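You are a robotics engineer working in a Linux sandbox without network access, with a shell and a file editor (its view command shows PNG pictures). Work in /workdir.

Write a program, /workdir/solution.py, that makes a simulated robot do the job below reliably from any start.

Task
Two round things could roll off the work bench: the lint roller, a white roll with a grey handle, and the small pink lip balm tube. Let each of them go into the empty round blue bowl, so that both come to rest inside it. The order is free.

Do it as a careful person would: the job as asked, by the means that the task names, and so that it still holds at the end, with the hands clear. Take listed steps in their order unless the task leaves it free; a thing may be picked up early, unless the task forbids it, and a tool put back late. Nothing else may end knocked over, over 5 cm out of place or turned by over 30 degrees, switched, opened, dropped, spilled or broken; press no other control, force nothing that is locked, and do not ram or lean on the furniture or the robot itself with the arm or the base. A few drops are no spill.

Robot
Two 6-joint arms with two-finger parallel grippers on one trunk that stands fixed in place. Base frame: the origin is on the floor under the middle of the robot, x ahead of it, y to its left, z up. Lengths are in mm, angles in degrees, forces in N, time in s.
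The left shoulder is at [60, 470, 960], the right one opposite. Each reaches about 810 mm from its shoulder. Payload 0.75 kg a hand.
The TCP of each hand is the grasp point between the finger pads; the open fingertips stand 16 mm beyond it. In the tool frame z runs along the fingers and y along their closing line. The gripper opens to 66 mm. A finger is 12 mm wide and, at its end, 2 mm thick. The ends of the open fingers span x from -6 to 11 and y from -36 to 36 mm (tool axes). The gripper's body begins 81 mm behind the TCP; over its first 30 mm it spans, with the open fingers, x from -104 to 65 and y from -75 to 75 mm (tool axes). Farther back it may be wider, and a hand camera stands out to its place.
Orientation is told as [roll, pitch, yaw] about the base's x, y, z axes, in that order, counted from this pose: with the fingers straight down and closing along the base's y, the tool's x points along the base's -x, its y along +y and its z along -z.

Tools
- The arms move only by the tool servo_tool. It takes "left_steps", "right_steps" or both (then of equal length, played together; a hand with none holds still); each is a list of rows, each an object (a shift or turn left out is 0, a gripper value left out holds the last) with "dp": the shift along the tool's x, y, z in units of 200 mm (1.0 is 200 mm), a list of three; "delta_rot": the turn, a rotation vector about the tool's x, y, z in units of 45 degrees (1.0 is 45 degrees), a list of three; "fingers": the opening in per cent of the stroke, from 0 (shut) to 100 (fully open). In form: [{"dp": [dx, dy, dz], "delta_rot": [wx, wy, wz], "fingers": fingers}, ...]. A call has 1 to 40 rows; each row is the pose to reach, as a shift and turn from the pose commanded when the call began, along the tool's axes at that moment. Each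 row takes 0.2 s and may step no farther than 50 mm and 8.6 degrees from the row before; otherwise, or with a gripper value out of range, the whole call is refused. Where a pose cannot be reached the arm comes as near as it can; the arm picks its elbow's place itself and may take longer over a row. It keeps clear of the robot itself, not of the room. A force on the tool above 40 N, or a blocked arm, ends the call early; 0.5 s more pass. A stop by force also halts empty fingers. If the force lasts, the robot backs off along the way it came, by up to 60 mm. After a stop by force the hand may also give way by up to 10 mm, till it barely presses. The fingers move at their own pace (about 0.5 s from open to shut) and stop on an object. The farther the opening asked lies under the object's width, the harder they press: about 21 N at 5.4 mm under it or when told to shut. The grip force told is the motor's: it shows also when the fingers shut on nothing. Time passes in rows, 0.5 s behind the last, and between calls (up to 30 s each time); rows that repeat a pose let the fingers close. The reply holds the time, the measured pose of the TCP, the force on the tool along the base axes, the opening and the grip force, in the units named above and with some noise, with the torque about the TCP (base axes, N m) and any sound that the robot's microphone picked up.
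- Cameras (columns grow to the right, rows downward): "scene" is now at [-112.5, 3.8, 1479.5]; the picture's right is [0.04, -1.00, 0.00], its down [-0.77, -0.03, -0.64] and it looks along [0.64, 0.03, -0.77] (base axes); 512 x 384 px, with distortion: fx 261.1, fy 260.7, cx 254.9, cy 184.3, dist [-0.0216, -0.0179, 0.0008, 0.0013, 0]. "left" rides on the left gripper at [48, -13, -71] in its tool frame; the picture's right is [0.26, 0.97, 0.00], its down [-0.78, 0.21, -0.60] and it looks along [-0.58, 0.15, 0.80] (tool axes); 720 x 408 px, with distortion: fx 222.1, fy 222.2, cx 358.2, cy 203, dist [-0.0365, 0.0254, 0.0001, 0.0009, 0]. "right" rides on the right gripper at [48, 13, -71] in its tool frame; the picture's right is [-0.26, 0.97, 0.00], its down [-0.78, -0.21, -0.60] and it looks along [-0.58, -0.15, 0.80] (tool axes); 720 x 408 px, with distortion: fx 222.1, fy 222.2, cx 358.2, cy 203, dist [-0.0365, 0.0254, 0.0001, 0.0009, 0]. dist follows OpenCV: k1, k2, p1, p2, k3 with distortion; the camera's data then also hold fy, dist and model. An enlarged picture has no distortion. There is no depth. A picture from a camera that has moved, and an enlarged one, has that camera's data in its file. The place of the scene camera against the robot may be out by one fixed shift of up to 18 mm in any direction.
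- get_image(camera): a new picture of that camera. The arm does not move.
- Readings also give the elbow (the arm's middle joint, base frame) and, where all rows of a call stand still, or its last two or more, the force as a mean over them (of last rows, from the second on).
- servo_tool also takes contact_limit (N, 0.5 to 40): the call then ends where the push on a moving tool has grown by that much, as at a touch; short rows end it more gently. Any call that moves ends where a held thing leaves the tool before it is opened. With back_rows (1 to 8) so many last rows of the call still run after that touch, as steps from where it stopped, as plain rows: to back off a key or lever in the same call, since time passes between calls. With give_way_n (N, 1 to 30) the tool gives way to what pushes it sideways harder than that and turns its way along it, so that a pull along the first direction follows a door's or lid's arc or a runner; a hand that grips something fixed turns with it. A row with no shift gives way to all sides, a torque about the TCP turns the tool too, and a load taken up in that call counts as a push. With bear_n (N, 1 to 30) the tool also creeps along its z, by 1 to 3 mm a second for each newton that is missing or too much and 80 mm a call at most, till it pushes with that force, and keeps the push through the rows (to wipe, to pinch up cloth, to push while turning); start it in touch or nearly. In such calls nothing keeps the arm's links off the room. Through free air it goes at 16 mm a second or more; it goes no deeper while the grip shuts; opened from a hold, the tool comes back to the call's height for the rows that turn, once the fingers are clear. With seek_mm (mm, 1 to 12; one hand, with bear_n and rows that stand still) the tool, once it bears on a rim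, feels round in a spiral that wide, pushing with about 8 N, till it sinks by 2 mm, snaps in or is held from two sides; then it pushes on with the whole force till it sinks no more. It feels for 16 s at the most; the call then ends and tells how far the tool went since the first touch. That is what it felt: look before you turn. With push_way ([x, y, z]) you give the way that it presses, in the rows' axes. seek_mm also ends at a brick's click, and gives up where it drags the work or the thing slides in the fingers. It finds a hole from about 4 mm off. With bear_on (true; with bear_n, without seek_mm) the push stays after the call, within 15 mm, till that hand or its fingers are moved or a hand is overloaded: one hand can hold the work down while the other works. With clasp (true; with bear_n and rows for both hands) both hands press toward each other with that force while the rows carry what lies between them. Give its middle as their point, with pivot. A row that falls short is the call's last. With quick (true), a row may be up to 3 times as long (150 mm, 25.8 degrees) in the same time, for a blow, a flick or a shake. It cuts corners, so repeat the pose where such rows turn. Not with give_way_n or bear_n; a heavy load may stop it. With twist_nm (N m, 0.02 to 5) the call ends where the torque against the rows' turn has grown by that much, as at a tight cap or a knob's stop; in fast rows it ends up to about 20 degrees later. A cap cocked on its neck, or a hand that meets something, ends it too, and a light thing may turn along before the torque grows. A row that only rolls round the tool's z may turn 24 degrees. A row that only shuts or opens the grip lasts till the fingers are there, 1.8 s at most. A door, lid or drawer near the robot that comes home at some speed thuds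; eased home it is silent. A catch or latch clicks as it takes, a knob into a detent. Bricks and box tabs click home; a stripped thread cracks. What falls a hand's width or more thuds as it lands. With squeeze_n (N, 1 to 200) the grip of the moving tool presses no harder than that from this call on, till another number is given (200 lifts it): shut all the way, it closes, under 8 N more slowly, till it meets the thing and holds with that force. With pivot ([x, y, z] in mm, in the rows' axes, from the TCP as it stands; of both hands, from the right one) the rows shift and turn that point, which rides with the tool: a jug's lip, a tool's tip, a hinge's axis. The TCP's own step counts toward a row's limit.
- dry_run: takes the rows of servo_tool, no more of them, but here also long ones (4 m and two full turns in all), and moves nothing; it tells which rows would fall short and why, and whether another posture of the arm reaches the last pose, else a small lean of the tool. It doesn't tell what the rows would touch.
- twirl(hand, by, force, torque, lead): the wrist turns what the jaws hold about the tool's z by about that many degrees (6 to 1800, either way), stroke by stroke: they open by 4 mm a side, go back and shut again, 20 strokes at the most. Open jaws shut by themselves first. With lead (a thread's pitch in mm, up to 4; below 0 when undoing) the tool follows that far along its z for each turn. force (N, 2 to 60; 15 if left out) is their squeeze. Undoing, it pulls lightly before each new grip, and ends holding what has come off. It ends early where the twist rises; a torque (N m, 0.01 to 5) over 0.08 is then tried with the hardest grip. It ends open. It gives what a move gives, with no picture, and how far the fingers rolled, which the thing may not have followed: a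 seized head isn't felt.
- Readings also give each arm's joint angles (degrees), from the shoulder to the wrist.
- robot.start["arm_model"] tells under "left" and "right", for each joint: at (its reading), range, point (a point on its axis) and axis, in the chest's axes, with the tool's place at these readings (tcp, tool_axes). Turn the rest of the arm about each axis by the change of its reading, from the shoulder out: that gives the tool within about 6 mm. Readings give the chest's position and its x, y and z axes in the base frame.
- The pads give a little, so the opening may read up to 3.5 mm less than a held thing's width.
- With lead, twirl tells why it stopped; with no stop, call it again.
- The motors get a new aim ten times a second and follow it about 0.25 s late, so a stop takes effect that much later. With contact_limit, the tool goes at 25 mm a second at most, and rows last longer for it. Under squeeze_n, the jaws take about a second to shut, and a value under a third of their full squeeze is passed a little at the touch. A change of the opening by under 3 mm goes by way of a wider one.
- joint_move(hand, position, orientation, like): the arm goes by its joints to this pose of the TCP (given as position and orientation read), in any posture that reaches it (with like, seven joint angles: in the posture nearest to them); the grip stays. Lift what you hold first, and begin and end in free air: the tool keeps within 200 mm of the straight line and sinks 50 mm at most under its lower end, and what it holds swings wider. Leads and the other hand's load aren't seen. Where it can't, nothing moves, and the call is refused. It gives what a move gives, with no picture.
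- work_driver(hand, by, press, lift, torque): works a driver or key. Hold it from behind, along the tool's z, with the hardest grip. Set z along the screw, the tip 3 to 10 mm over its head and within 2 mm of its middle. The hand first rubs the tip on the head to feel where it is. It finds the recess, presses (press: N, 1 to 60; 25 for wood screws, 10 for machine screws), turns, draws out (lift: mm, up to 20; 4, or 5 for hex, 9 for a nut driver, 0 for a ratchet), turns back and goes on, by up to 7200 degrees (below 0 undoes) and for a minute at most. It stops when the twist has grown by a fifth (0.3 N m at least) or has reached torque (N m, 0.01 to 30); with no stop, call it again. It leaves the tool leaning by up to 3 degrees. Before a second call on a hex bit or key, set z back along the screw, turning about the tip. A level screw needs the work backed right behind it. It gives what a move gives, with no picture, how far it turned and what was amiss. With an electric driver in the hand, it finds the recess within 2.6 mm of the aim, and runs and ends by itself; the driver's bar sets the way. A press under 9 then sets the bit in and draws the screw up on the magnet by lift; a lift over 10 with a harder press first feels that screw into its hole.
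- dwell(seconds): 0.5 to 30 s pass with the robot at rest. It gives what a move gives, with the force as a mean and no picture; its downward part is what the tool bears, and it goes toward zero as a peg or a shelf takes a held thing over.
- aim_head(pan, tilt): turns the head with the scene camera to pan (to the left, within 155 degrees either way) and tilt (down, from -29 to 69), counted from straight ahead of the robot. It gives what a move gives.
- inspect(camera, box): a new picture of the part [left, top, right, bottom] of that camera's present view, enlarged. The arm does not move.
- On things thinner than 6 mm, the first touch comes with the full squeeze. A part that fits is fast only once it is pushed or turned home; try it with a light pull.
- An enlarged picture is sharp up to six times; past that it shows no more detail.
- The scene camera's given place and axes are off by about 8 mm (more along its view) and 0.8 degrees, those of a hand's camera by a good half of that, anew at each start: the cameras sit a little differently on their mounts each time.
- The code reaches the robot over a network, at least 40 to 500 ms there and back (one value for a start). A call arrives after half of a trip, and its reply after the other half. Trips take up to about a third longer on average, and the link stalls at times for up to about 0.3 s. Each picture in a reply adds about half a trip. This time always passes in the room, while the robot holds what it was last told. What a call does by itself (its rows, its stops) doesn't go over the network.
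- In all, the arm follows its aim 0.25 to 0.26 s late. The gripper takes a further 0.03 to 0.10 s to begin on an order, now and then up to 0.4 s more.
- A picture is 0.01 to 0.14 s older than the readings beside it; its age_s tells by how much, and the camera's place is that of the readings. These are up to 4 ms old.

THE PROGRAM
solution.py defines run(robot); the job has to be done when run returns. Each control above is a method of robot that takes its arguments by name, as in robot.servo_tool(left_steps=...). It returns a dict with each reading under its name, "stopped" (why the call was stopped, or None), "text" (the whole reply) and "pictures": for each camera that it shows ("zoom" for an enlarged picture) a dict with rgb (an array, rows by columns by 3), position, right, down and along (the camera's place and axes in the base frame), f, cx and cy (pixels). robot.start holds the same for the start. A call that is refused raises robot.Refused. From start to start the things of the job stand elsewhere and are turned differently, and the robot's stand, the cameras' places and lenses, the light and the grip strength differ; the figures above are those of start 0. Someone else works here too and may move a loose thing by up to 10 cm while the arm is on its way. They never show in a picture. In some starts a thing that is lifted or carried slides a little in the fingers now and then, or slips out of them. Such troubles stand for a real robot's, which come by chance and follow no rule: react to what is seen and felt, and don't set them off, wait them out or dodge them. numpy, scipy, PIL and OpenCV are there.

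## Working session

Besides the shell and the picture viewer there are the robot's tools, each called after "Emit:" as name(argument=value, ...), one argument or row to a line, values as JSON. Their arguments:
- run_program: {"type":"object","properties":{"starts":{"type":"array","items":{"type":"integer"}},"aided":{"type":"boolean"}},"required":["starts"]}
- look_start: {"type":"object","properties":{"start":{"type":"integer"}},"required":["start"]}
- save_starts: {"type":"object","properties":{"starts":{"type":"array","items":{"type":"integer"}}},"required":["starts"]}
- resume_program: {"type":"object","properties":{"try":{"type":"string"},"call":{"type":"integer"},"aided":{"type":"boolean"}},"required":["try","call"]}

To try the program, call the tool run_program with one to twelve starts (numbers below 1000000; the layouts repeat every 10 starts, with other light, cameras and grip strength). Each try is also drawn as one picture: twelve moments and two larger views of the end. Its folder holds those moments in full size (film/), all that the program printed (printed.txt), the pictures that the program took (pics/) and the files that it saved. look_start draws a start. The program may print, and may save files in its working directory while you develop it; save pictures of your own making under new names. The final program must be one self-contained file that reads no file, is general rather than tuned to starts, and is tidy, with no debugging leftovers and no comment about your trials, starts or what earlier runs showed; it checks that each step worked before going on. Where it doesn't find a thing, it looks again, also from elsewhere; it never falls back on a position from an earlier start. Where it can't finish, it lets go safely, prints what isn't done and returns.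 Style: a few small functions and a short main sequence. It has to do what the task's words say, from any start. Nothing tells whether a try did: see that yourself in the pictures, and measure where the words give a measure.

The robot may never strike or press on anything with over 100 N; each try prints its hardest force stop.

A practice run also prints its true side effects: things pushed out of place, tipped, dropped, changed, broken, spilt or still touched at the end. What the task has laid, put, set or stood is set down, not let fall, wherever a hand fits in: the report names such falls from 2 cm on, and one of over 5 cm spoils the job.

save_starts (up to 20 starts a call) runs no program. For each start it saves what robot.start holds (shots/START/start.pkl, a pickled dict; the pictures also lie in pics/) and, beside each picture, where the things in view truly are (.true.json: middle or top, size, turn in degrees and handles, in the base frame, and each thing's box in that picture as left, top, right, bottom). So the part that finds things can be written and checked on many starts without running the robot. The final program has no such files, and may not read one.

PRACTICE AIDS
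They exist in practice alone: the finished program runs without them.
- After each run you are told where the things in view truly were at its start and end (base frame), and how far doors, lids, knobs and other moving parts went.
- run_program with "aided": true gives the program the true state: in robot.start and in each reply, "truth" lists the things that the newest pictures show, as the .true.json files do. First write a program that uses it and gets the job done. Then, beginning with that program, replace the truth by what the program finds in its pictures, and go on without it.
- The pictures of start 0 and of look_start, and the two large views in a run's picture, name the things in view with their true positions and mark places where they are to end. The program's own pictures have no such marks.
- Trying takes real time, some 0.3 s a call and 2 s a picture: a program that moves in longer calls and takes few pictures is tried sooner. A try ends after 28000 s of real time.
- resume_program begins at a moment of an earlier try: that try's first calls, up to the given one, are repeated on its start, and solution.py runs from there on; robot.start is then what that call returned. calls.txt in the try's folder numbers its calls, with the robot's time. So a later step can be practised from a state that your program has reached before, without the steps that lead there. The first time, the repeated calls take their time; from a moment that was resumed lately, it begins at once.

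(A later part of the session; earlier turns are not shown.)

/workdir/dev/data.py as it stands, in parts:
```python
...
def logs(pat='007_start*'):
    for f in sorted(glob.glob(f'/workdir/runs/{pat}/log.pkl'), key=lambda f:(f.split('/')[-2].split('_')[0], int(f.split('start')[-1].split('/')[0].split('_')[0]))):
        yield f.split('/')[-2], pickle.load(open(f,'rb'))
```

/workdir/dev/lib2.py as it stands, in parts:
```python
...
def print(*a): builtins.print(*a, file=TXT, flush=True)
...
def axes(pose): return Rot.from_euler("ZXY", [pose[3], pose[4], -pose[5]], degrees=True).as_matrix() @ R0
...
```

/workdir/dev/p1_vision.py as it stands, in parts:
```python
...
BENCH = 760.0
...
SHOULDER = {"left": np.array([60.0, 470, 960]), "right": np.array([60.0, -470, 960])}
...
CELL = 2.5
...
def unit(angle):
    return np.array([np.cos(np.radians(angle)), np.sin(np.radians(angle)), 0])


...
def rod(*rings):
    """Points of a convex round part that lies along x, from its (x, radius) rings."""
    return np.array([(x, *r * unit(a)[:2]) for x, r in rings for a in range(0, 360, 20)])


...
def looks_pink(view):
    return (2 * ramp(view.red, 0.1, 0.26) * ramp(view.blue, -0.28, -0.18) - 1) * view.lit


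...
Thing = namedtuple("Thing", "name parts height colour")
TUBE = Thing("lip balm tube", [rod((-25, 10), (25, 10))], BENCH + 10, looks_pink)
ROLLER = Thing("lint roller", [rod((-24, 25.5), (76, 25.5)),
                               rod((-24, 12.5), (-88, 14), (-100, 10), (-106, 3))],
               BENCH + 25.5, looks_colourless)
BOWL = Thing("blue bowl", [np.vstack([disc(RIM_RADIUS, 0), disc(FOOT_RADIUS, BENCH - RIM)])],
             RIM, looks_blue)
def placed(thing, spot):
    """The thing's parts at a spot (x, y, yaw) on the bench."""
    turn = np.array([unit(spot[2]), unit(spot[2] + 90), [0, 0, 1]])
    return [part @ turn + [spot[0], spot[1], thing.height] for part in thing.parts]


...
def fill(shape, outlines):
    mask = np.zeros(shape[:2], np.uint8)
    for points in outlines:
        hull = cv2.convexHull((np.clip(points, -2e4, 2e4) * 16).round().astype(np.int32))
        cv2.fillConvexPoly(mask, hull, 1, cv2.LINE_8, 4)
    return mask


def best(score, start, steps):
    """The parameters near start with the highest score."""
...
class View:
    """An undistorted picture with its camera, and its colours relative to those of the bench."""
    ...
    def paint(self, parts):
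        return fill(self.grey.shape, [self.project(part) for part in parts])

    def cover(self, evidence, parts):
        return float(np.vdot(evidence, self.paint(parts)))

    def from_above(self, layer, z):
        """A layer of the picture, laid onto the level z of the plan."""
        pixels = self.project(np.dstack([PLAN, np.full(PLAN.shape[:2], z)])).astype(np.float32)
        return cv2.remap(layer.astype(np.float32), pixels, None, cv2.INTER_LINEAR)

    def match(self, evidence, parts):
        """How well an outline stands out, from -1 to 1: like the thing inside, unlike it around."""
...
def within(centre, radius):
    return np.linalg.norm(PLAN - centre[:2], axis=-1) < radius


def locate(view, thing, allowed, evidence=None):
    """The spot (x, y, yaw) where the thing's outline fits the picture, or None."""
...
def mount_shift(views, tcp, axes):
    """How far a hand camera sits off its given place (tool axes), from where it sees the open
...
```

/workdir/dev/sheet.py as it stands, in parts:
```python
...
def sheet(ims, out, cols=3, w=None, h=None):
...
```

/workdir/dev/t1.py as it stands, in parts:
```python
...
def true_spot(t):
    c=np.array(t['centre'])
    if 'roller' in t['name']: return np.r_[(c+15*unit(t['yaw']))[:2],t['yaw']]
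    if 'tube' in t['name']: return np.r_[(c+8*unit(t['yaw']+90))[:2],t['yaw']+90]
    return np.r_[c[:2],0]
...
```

View /workdir/pics/a.png

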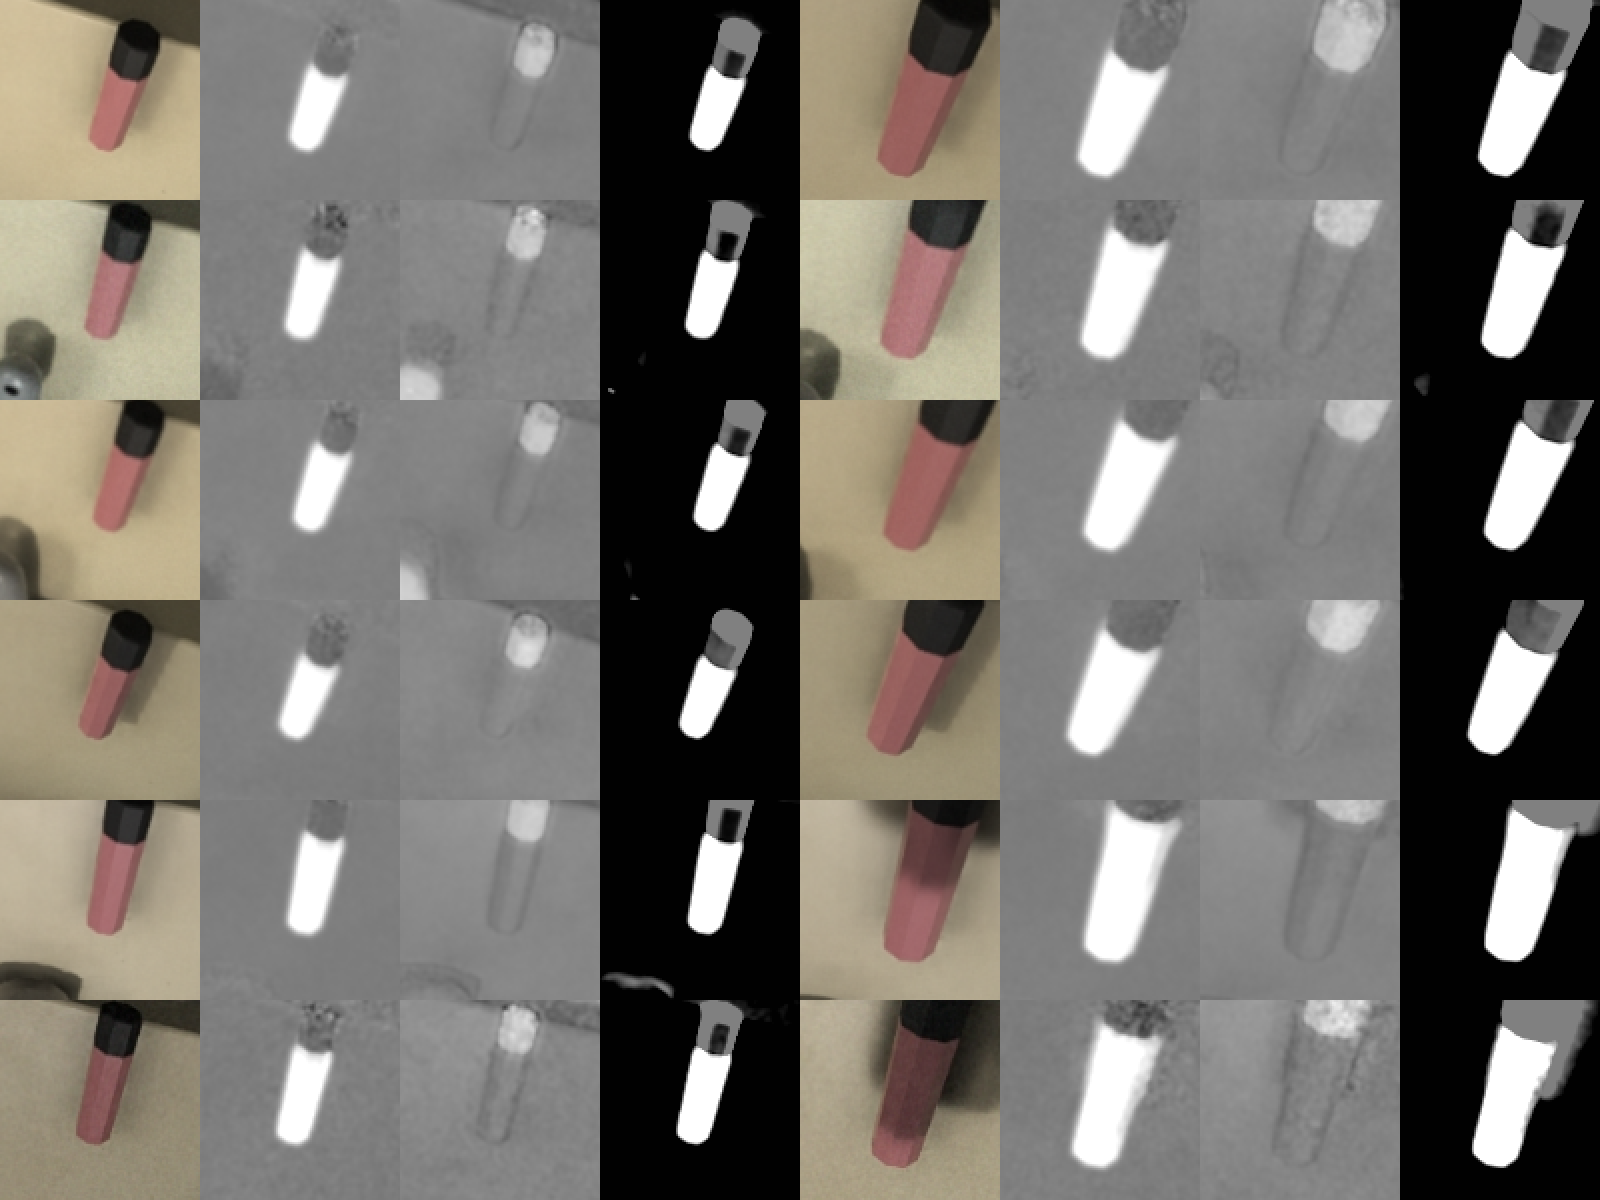

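```bash
cd /workdir; cat > dev/t3.py <<'E'
import sys; sys.path.insert(0,'/workdir/dev')
from t1 import *
for n,L in logs():
    P=[e for e in L if e['cam']=='left']
    V=[View(e['pic'],e['pose']) for e in P[:2]]; sh=mount_shift(V,P[1]['pose'][:3],lib2.axes(P[1]['pose']))
    out=n[4:]
    for e in L:
        if 'tube' in e['tag']:
            v=View(e['pic'],e['pose']); v.position+=lib2.axes(e['pose'])@sh; ts=true_spot(e['truth']['pink lip balm tube']); ev=looks_pink(v)
            def parts(x): return placed(TUBE._replace(parts=[rod((-x[3],x[4]),(x[3],x[4]))]),x[:3])
            x=best(lambda x:v.cover(ev,parts(x)),np.r_[ts,22,8.5],[8,8,5,3,1]); m=v.match(ev,parts(x))
            x[:3]-=ts; x[:2]=[x[:2]@unit(-45)[:2],x[:2]@unit(45)[:2]]
            out+=f' {x} {m:.2f}'
    print(out)
print(e['truth']['pink lip balm tube'])
E
python3 dev/t3.py
```

```text
start1 [ 5.2 -0.3 -1.8 20.9  8.5] 0.85 [ 3.1 -0.8 -2.2 21.4  8.7] 0.86
start2 [-5.7  7.  -0.1 17.7  8.3] 0.82 [-3.6  5.6 -0.7 18.1  8.5] 0.84
start3 [-3.3  2.2  0.  18.1  8.3] 0.83 [-2.4  3.6 -0.1 18.7  8.4] 0.84
start4 [-8.   0.4  2.  19.4  8.5] 0.85 [-5.7  3.2  2.8 21.2  8.6] 0.88
start5 [ 4.5 -1.9 -0.6 20.2  8.6] 0.85 [ 2.1 -1.9 -0.6 21.1  8.7] 0.86
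start7 [-9.6  6.9 -1.3 17.8  8.2] 0.83 [-6.8  6.  -1.  18.6  8.3] 0.84
start8 [ 2.  11.5 -2.4 20.2  8.4] 0.88 [ 1.2  6.3 -2.9 21.3  8.8] 0.86
start9 [-1.3  0.3 -3.2 18.   8.2] 0.84 [-1.9  0.2 -3.2 18.9  8.5] 0.84
start11 [ 4.3 -0.1 -2.6 21.1  8.7] 0.85 [ 3.  -0.3 -2.4 21.7  8.7] 0.87
start14 [-10.2   1.    2.9  19.5   8.4] 0.85 [-8.7  3.2  3.2 22.5  8.5] 0.87
start16 [ 11.9 -10.7  -6.1  18.5   8.8] 0.84 [ 7.4 -8.9 -6.7 20.1  8.8] 0.82
start20 [-4.4 -1.2  0.5 21.   8.4] 0.86 [-3.2  2.1  0.8 22.3  8.7] 0.87
{'name': 'pink lip balm tube', 'centre': [344.0, 52.0, 770.0], 'size': [20.0, 20.0, 66.0], 'yaw': -135.0, 'tilt': 90, 'foot_top_z': [756.0, 783.0]}
```

```bash
cd /workdir; sed -i 's/rod((-25, 10), (25, 10))/rod((-21, 8.5), (21, 8.5))/' dev/p1_vision.py; cat > dev/t4.py <<'E'
import sys; sys.path.insert(0,'/workdir/dev')
from t1 import *
ims=[]
for n,L in logs():
    e=[e for e in L if e['tag']=='surveyzoom'][0]
    print(n[4:],[(k[:9],int(t['centre'][0]),int(t['centre'][1]),int(t['foot_top_z'][1])) for k,t in e['truth'].items() if t['centre'][0]<900 and t['centre'][2]>750])
    ims.append(e['pic']['rgb'][...,::-1])
    if n.endswith('16'): print([ (e['tag'],e['truth']['blue wash bowl']['centre']) for e in L if 'blue wash bowl' in e['truth']])
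sheet(ims,'/workdir/pics/a.png',4,450)
print(e['pic']['rgb'].shape, {k:v for k,v in e['pic'].items() if k!='rgb'})
E
python3 dev/t4.py
```

```text
start1 [('lint roll', 542, -255, 811), ('blue wash', 528, 49, 853), ('pink lip ', 344, -19, 783)]
start2 [('lint roll', 629, -192, 811), ('blue wash', 601, 78, 853), ('pink lip ', 380, 16, 783)]
start3 [('lint roll', 457, -120, 811), ('blue wash', 619, 113, 853), ('pink lip ', 380, 16, 783)]
start4 [('lint roll', 447, -175, 811), ('blue wash', 581, 105, 853), ('pink lip ', 344, -19, 783)]
start5 [('lint roll', 489, -112, 811), ('blue wash', 591, 102, 853), ('pink lip ', 380, 16, 783)]
start7 [('lint roll', 503, -93, 811), ('blue wash', 641, 141, 853), ('pink lip ', 415, 51, 783)]
start8 [('lint roll', 446, 54, 811), ('blue wash', 615, 206, 853), ('pink lip ', 344, 51, 783)]
start9 [('lint roll', 591, -137, 811), ('blue wash', 636, 113, 853), ('pink lip ', 415, 51, 783)]
start11 [('lint roll', 542, -255, 811), ('blue wash', 528, 49, 853), ('pink lip ', 344, -19, 783)]
start14 [('lint roll', 447, -175, 811), ('blue wash', 581, 105, 853), ('pink lip ', 344, -19, 783)]
start16 [('lint roll', 521, -90, 811), ('blue wash', 636, 113, 853), ('pink lip ', 415, 51, 783)]
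[('survey', [636.0, 113.0, 806.0]), ('surveyzoom', [636.0, 113.0, 806.0]), ('high pink lip balm tube', [636.0, 113.0, 806.0]), ('low pink lip balm tube', [636.0, 113.0, 806.0]), ('before', [636.0, 113.0, 806.0]), ('over', [636.0, 113.0, 806.0]), ('high lint roller', [682.0, 176.0, 806.0]), ('low lint roller', [682.0, 176.0, 806.0]), ('surveyzoom', [682.0, 176.0, 806.0])]
start20 [('lint roll', 528, -178, 811), ('blue wash', 566, 113, 853), ('pink lip ', 344, 52, 783)]
(384, 512, 3) {'position': array([-109.1,    0.1, 1483.8]), 'right': array([ 0., -1.,  0.]), 'down': array([-0.7, -0. , -0.7]), 'along': array([ 0.7,  0. , -0.7]), 'f': 499.0, 'cx': 226.2, 'cy': 185.8, 'age_s': 0.033}
```

View /workdir/pics/a.png

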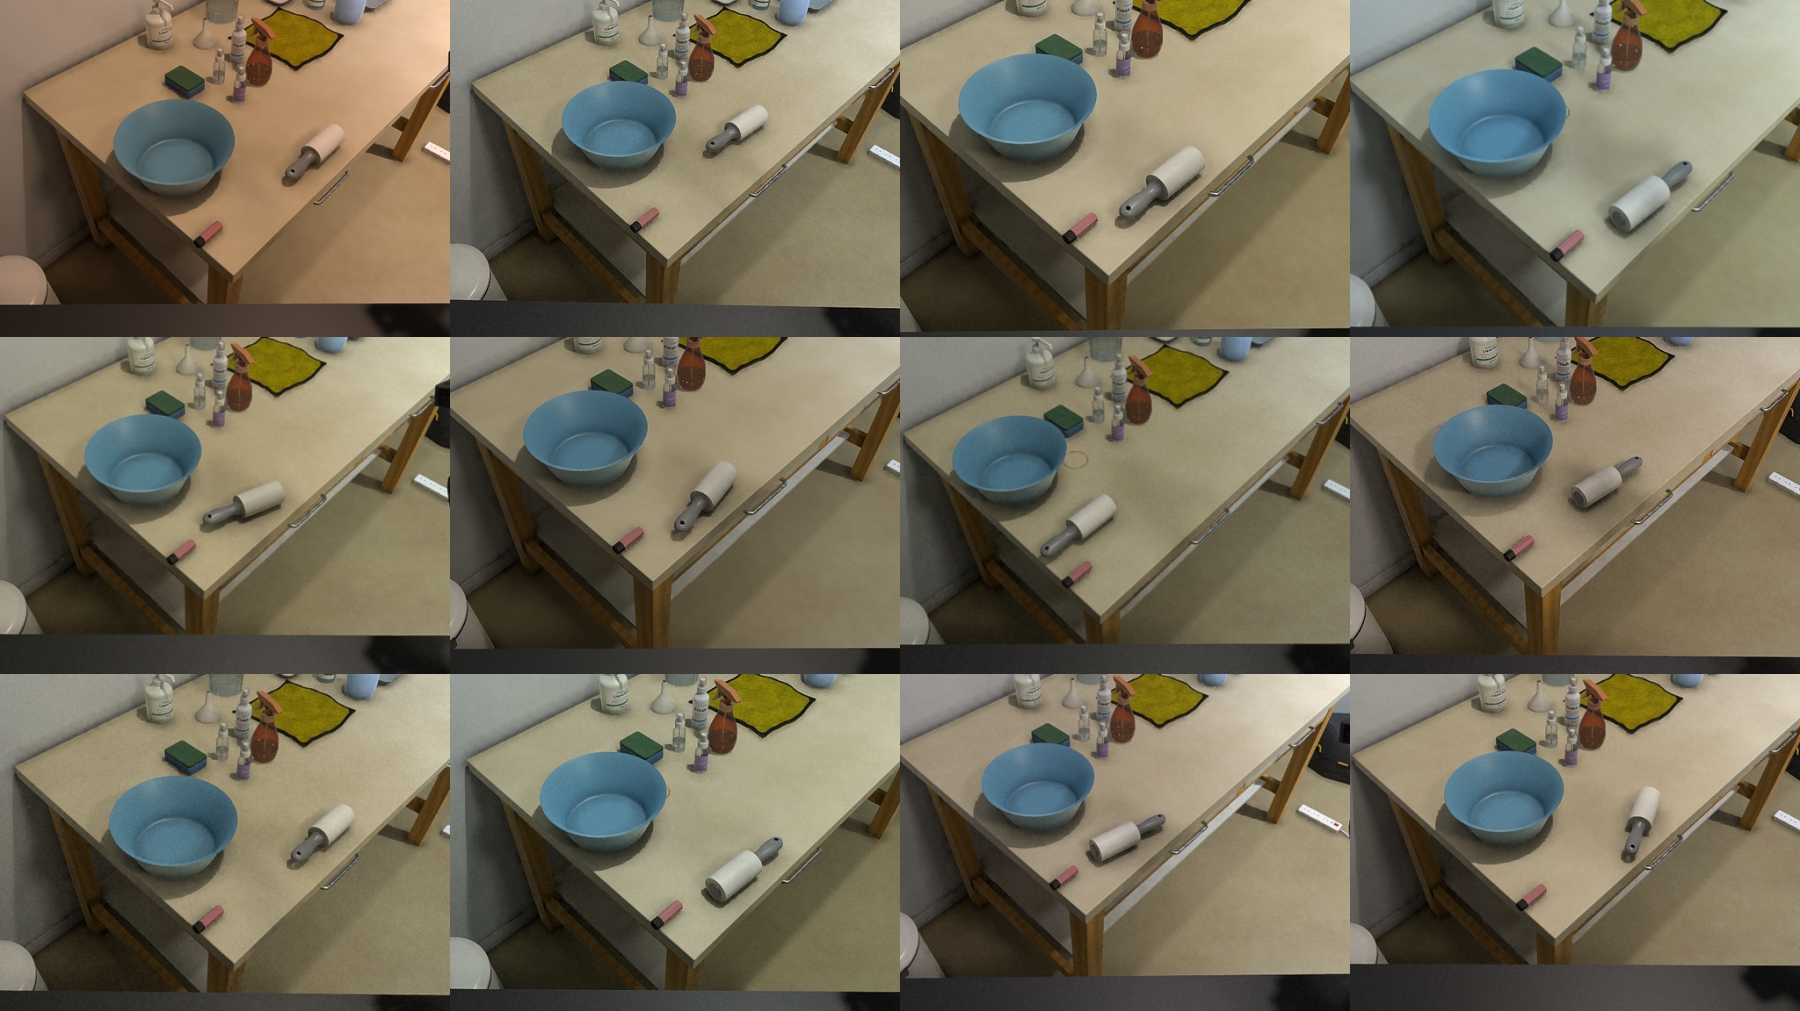

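```bash
cd /workdir; cat > dev/t5.py <<'E'
import sys; sys.path.insert(0,'/workdir/dev')
from t1 import *
def bench_room(view, bowl, thing, spot):
    slope = np.hypot(*np.gradient(np.log(view.grey + 4)))
    tinted = np.maximum(abs(view.blue), abs(view.red)) > 0.12
    plain = view.from_above((slope < 0.02) & ~tinted & (view.lit == 1), BENCH) > 0.99
    labels = cv2.connectedComponents(cv2.erode(plain.astype(np.uint8), np.ones((3, 3))))[1]
    label = np.bincount(labels[within(bowl, 250)])[1:].argmax() + 1
    top = fill(plain.shape, [np.argwhere(labels == label)[:, ::-1]])
    own = cv2.dilate(view.paint(placed(thing, spot)), np.ones((15, 15)))
    top[view.from_above(tinted & (own == 0) & (view.lit == 1), BENCH) > 0.5] = 0
    return plain, cv2.distanceTransform(top, cv2.DIST_L2, 5) * CELL
ims=[]
for n,L in logs():
    e=[e for e in L if e['tag']=='surveyzoom'][0]; v=View(e['pic'],(550,0))
    allowed=within(SHOULDER['left'],800)|within(SHOULDER['right'],800)
    b=locate(v,BOWL,allowed); r=locate(v,ROLLER,allowed)
    p,room=bench_room(v,b,ROLLER,r)
    im=np.dstack([p*120,np.clip(room*2,0,255),(room>0)*100]).astype(np.uint8)
    ims.append(im.transpose(1,0,2)[::-1,::-1])
sheet(ims,'/workdir/pics/a.png',4,400)
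E
python3 dev/t5.py
```

```text
(no output)
```

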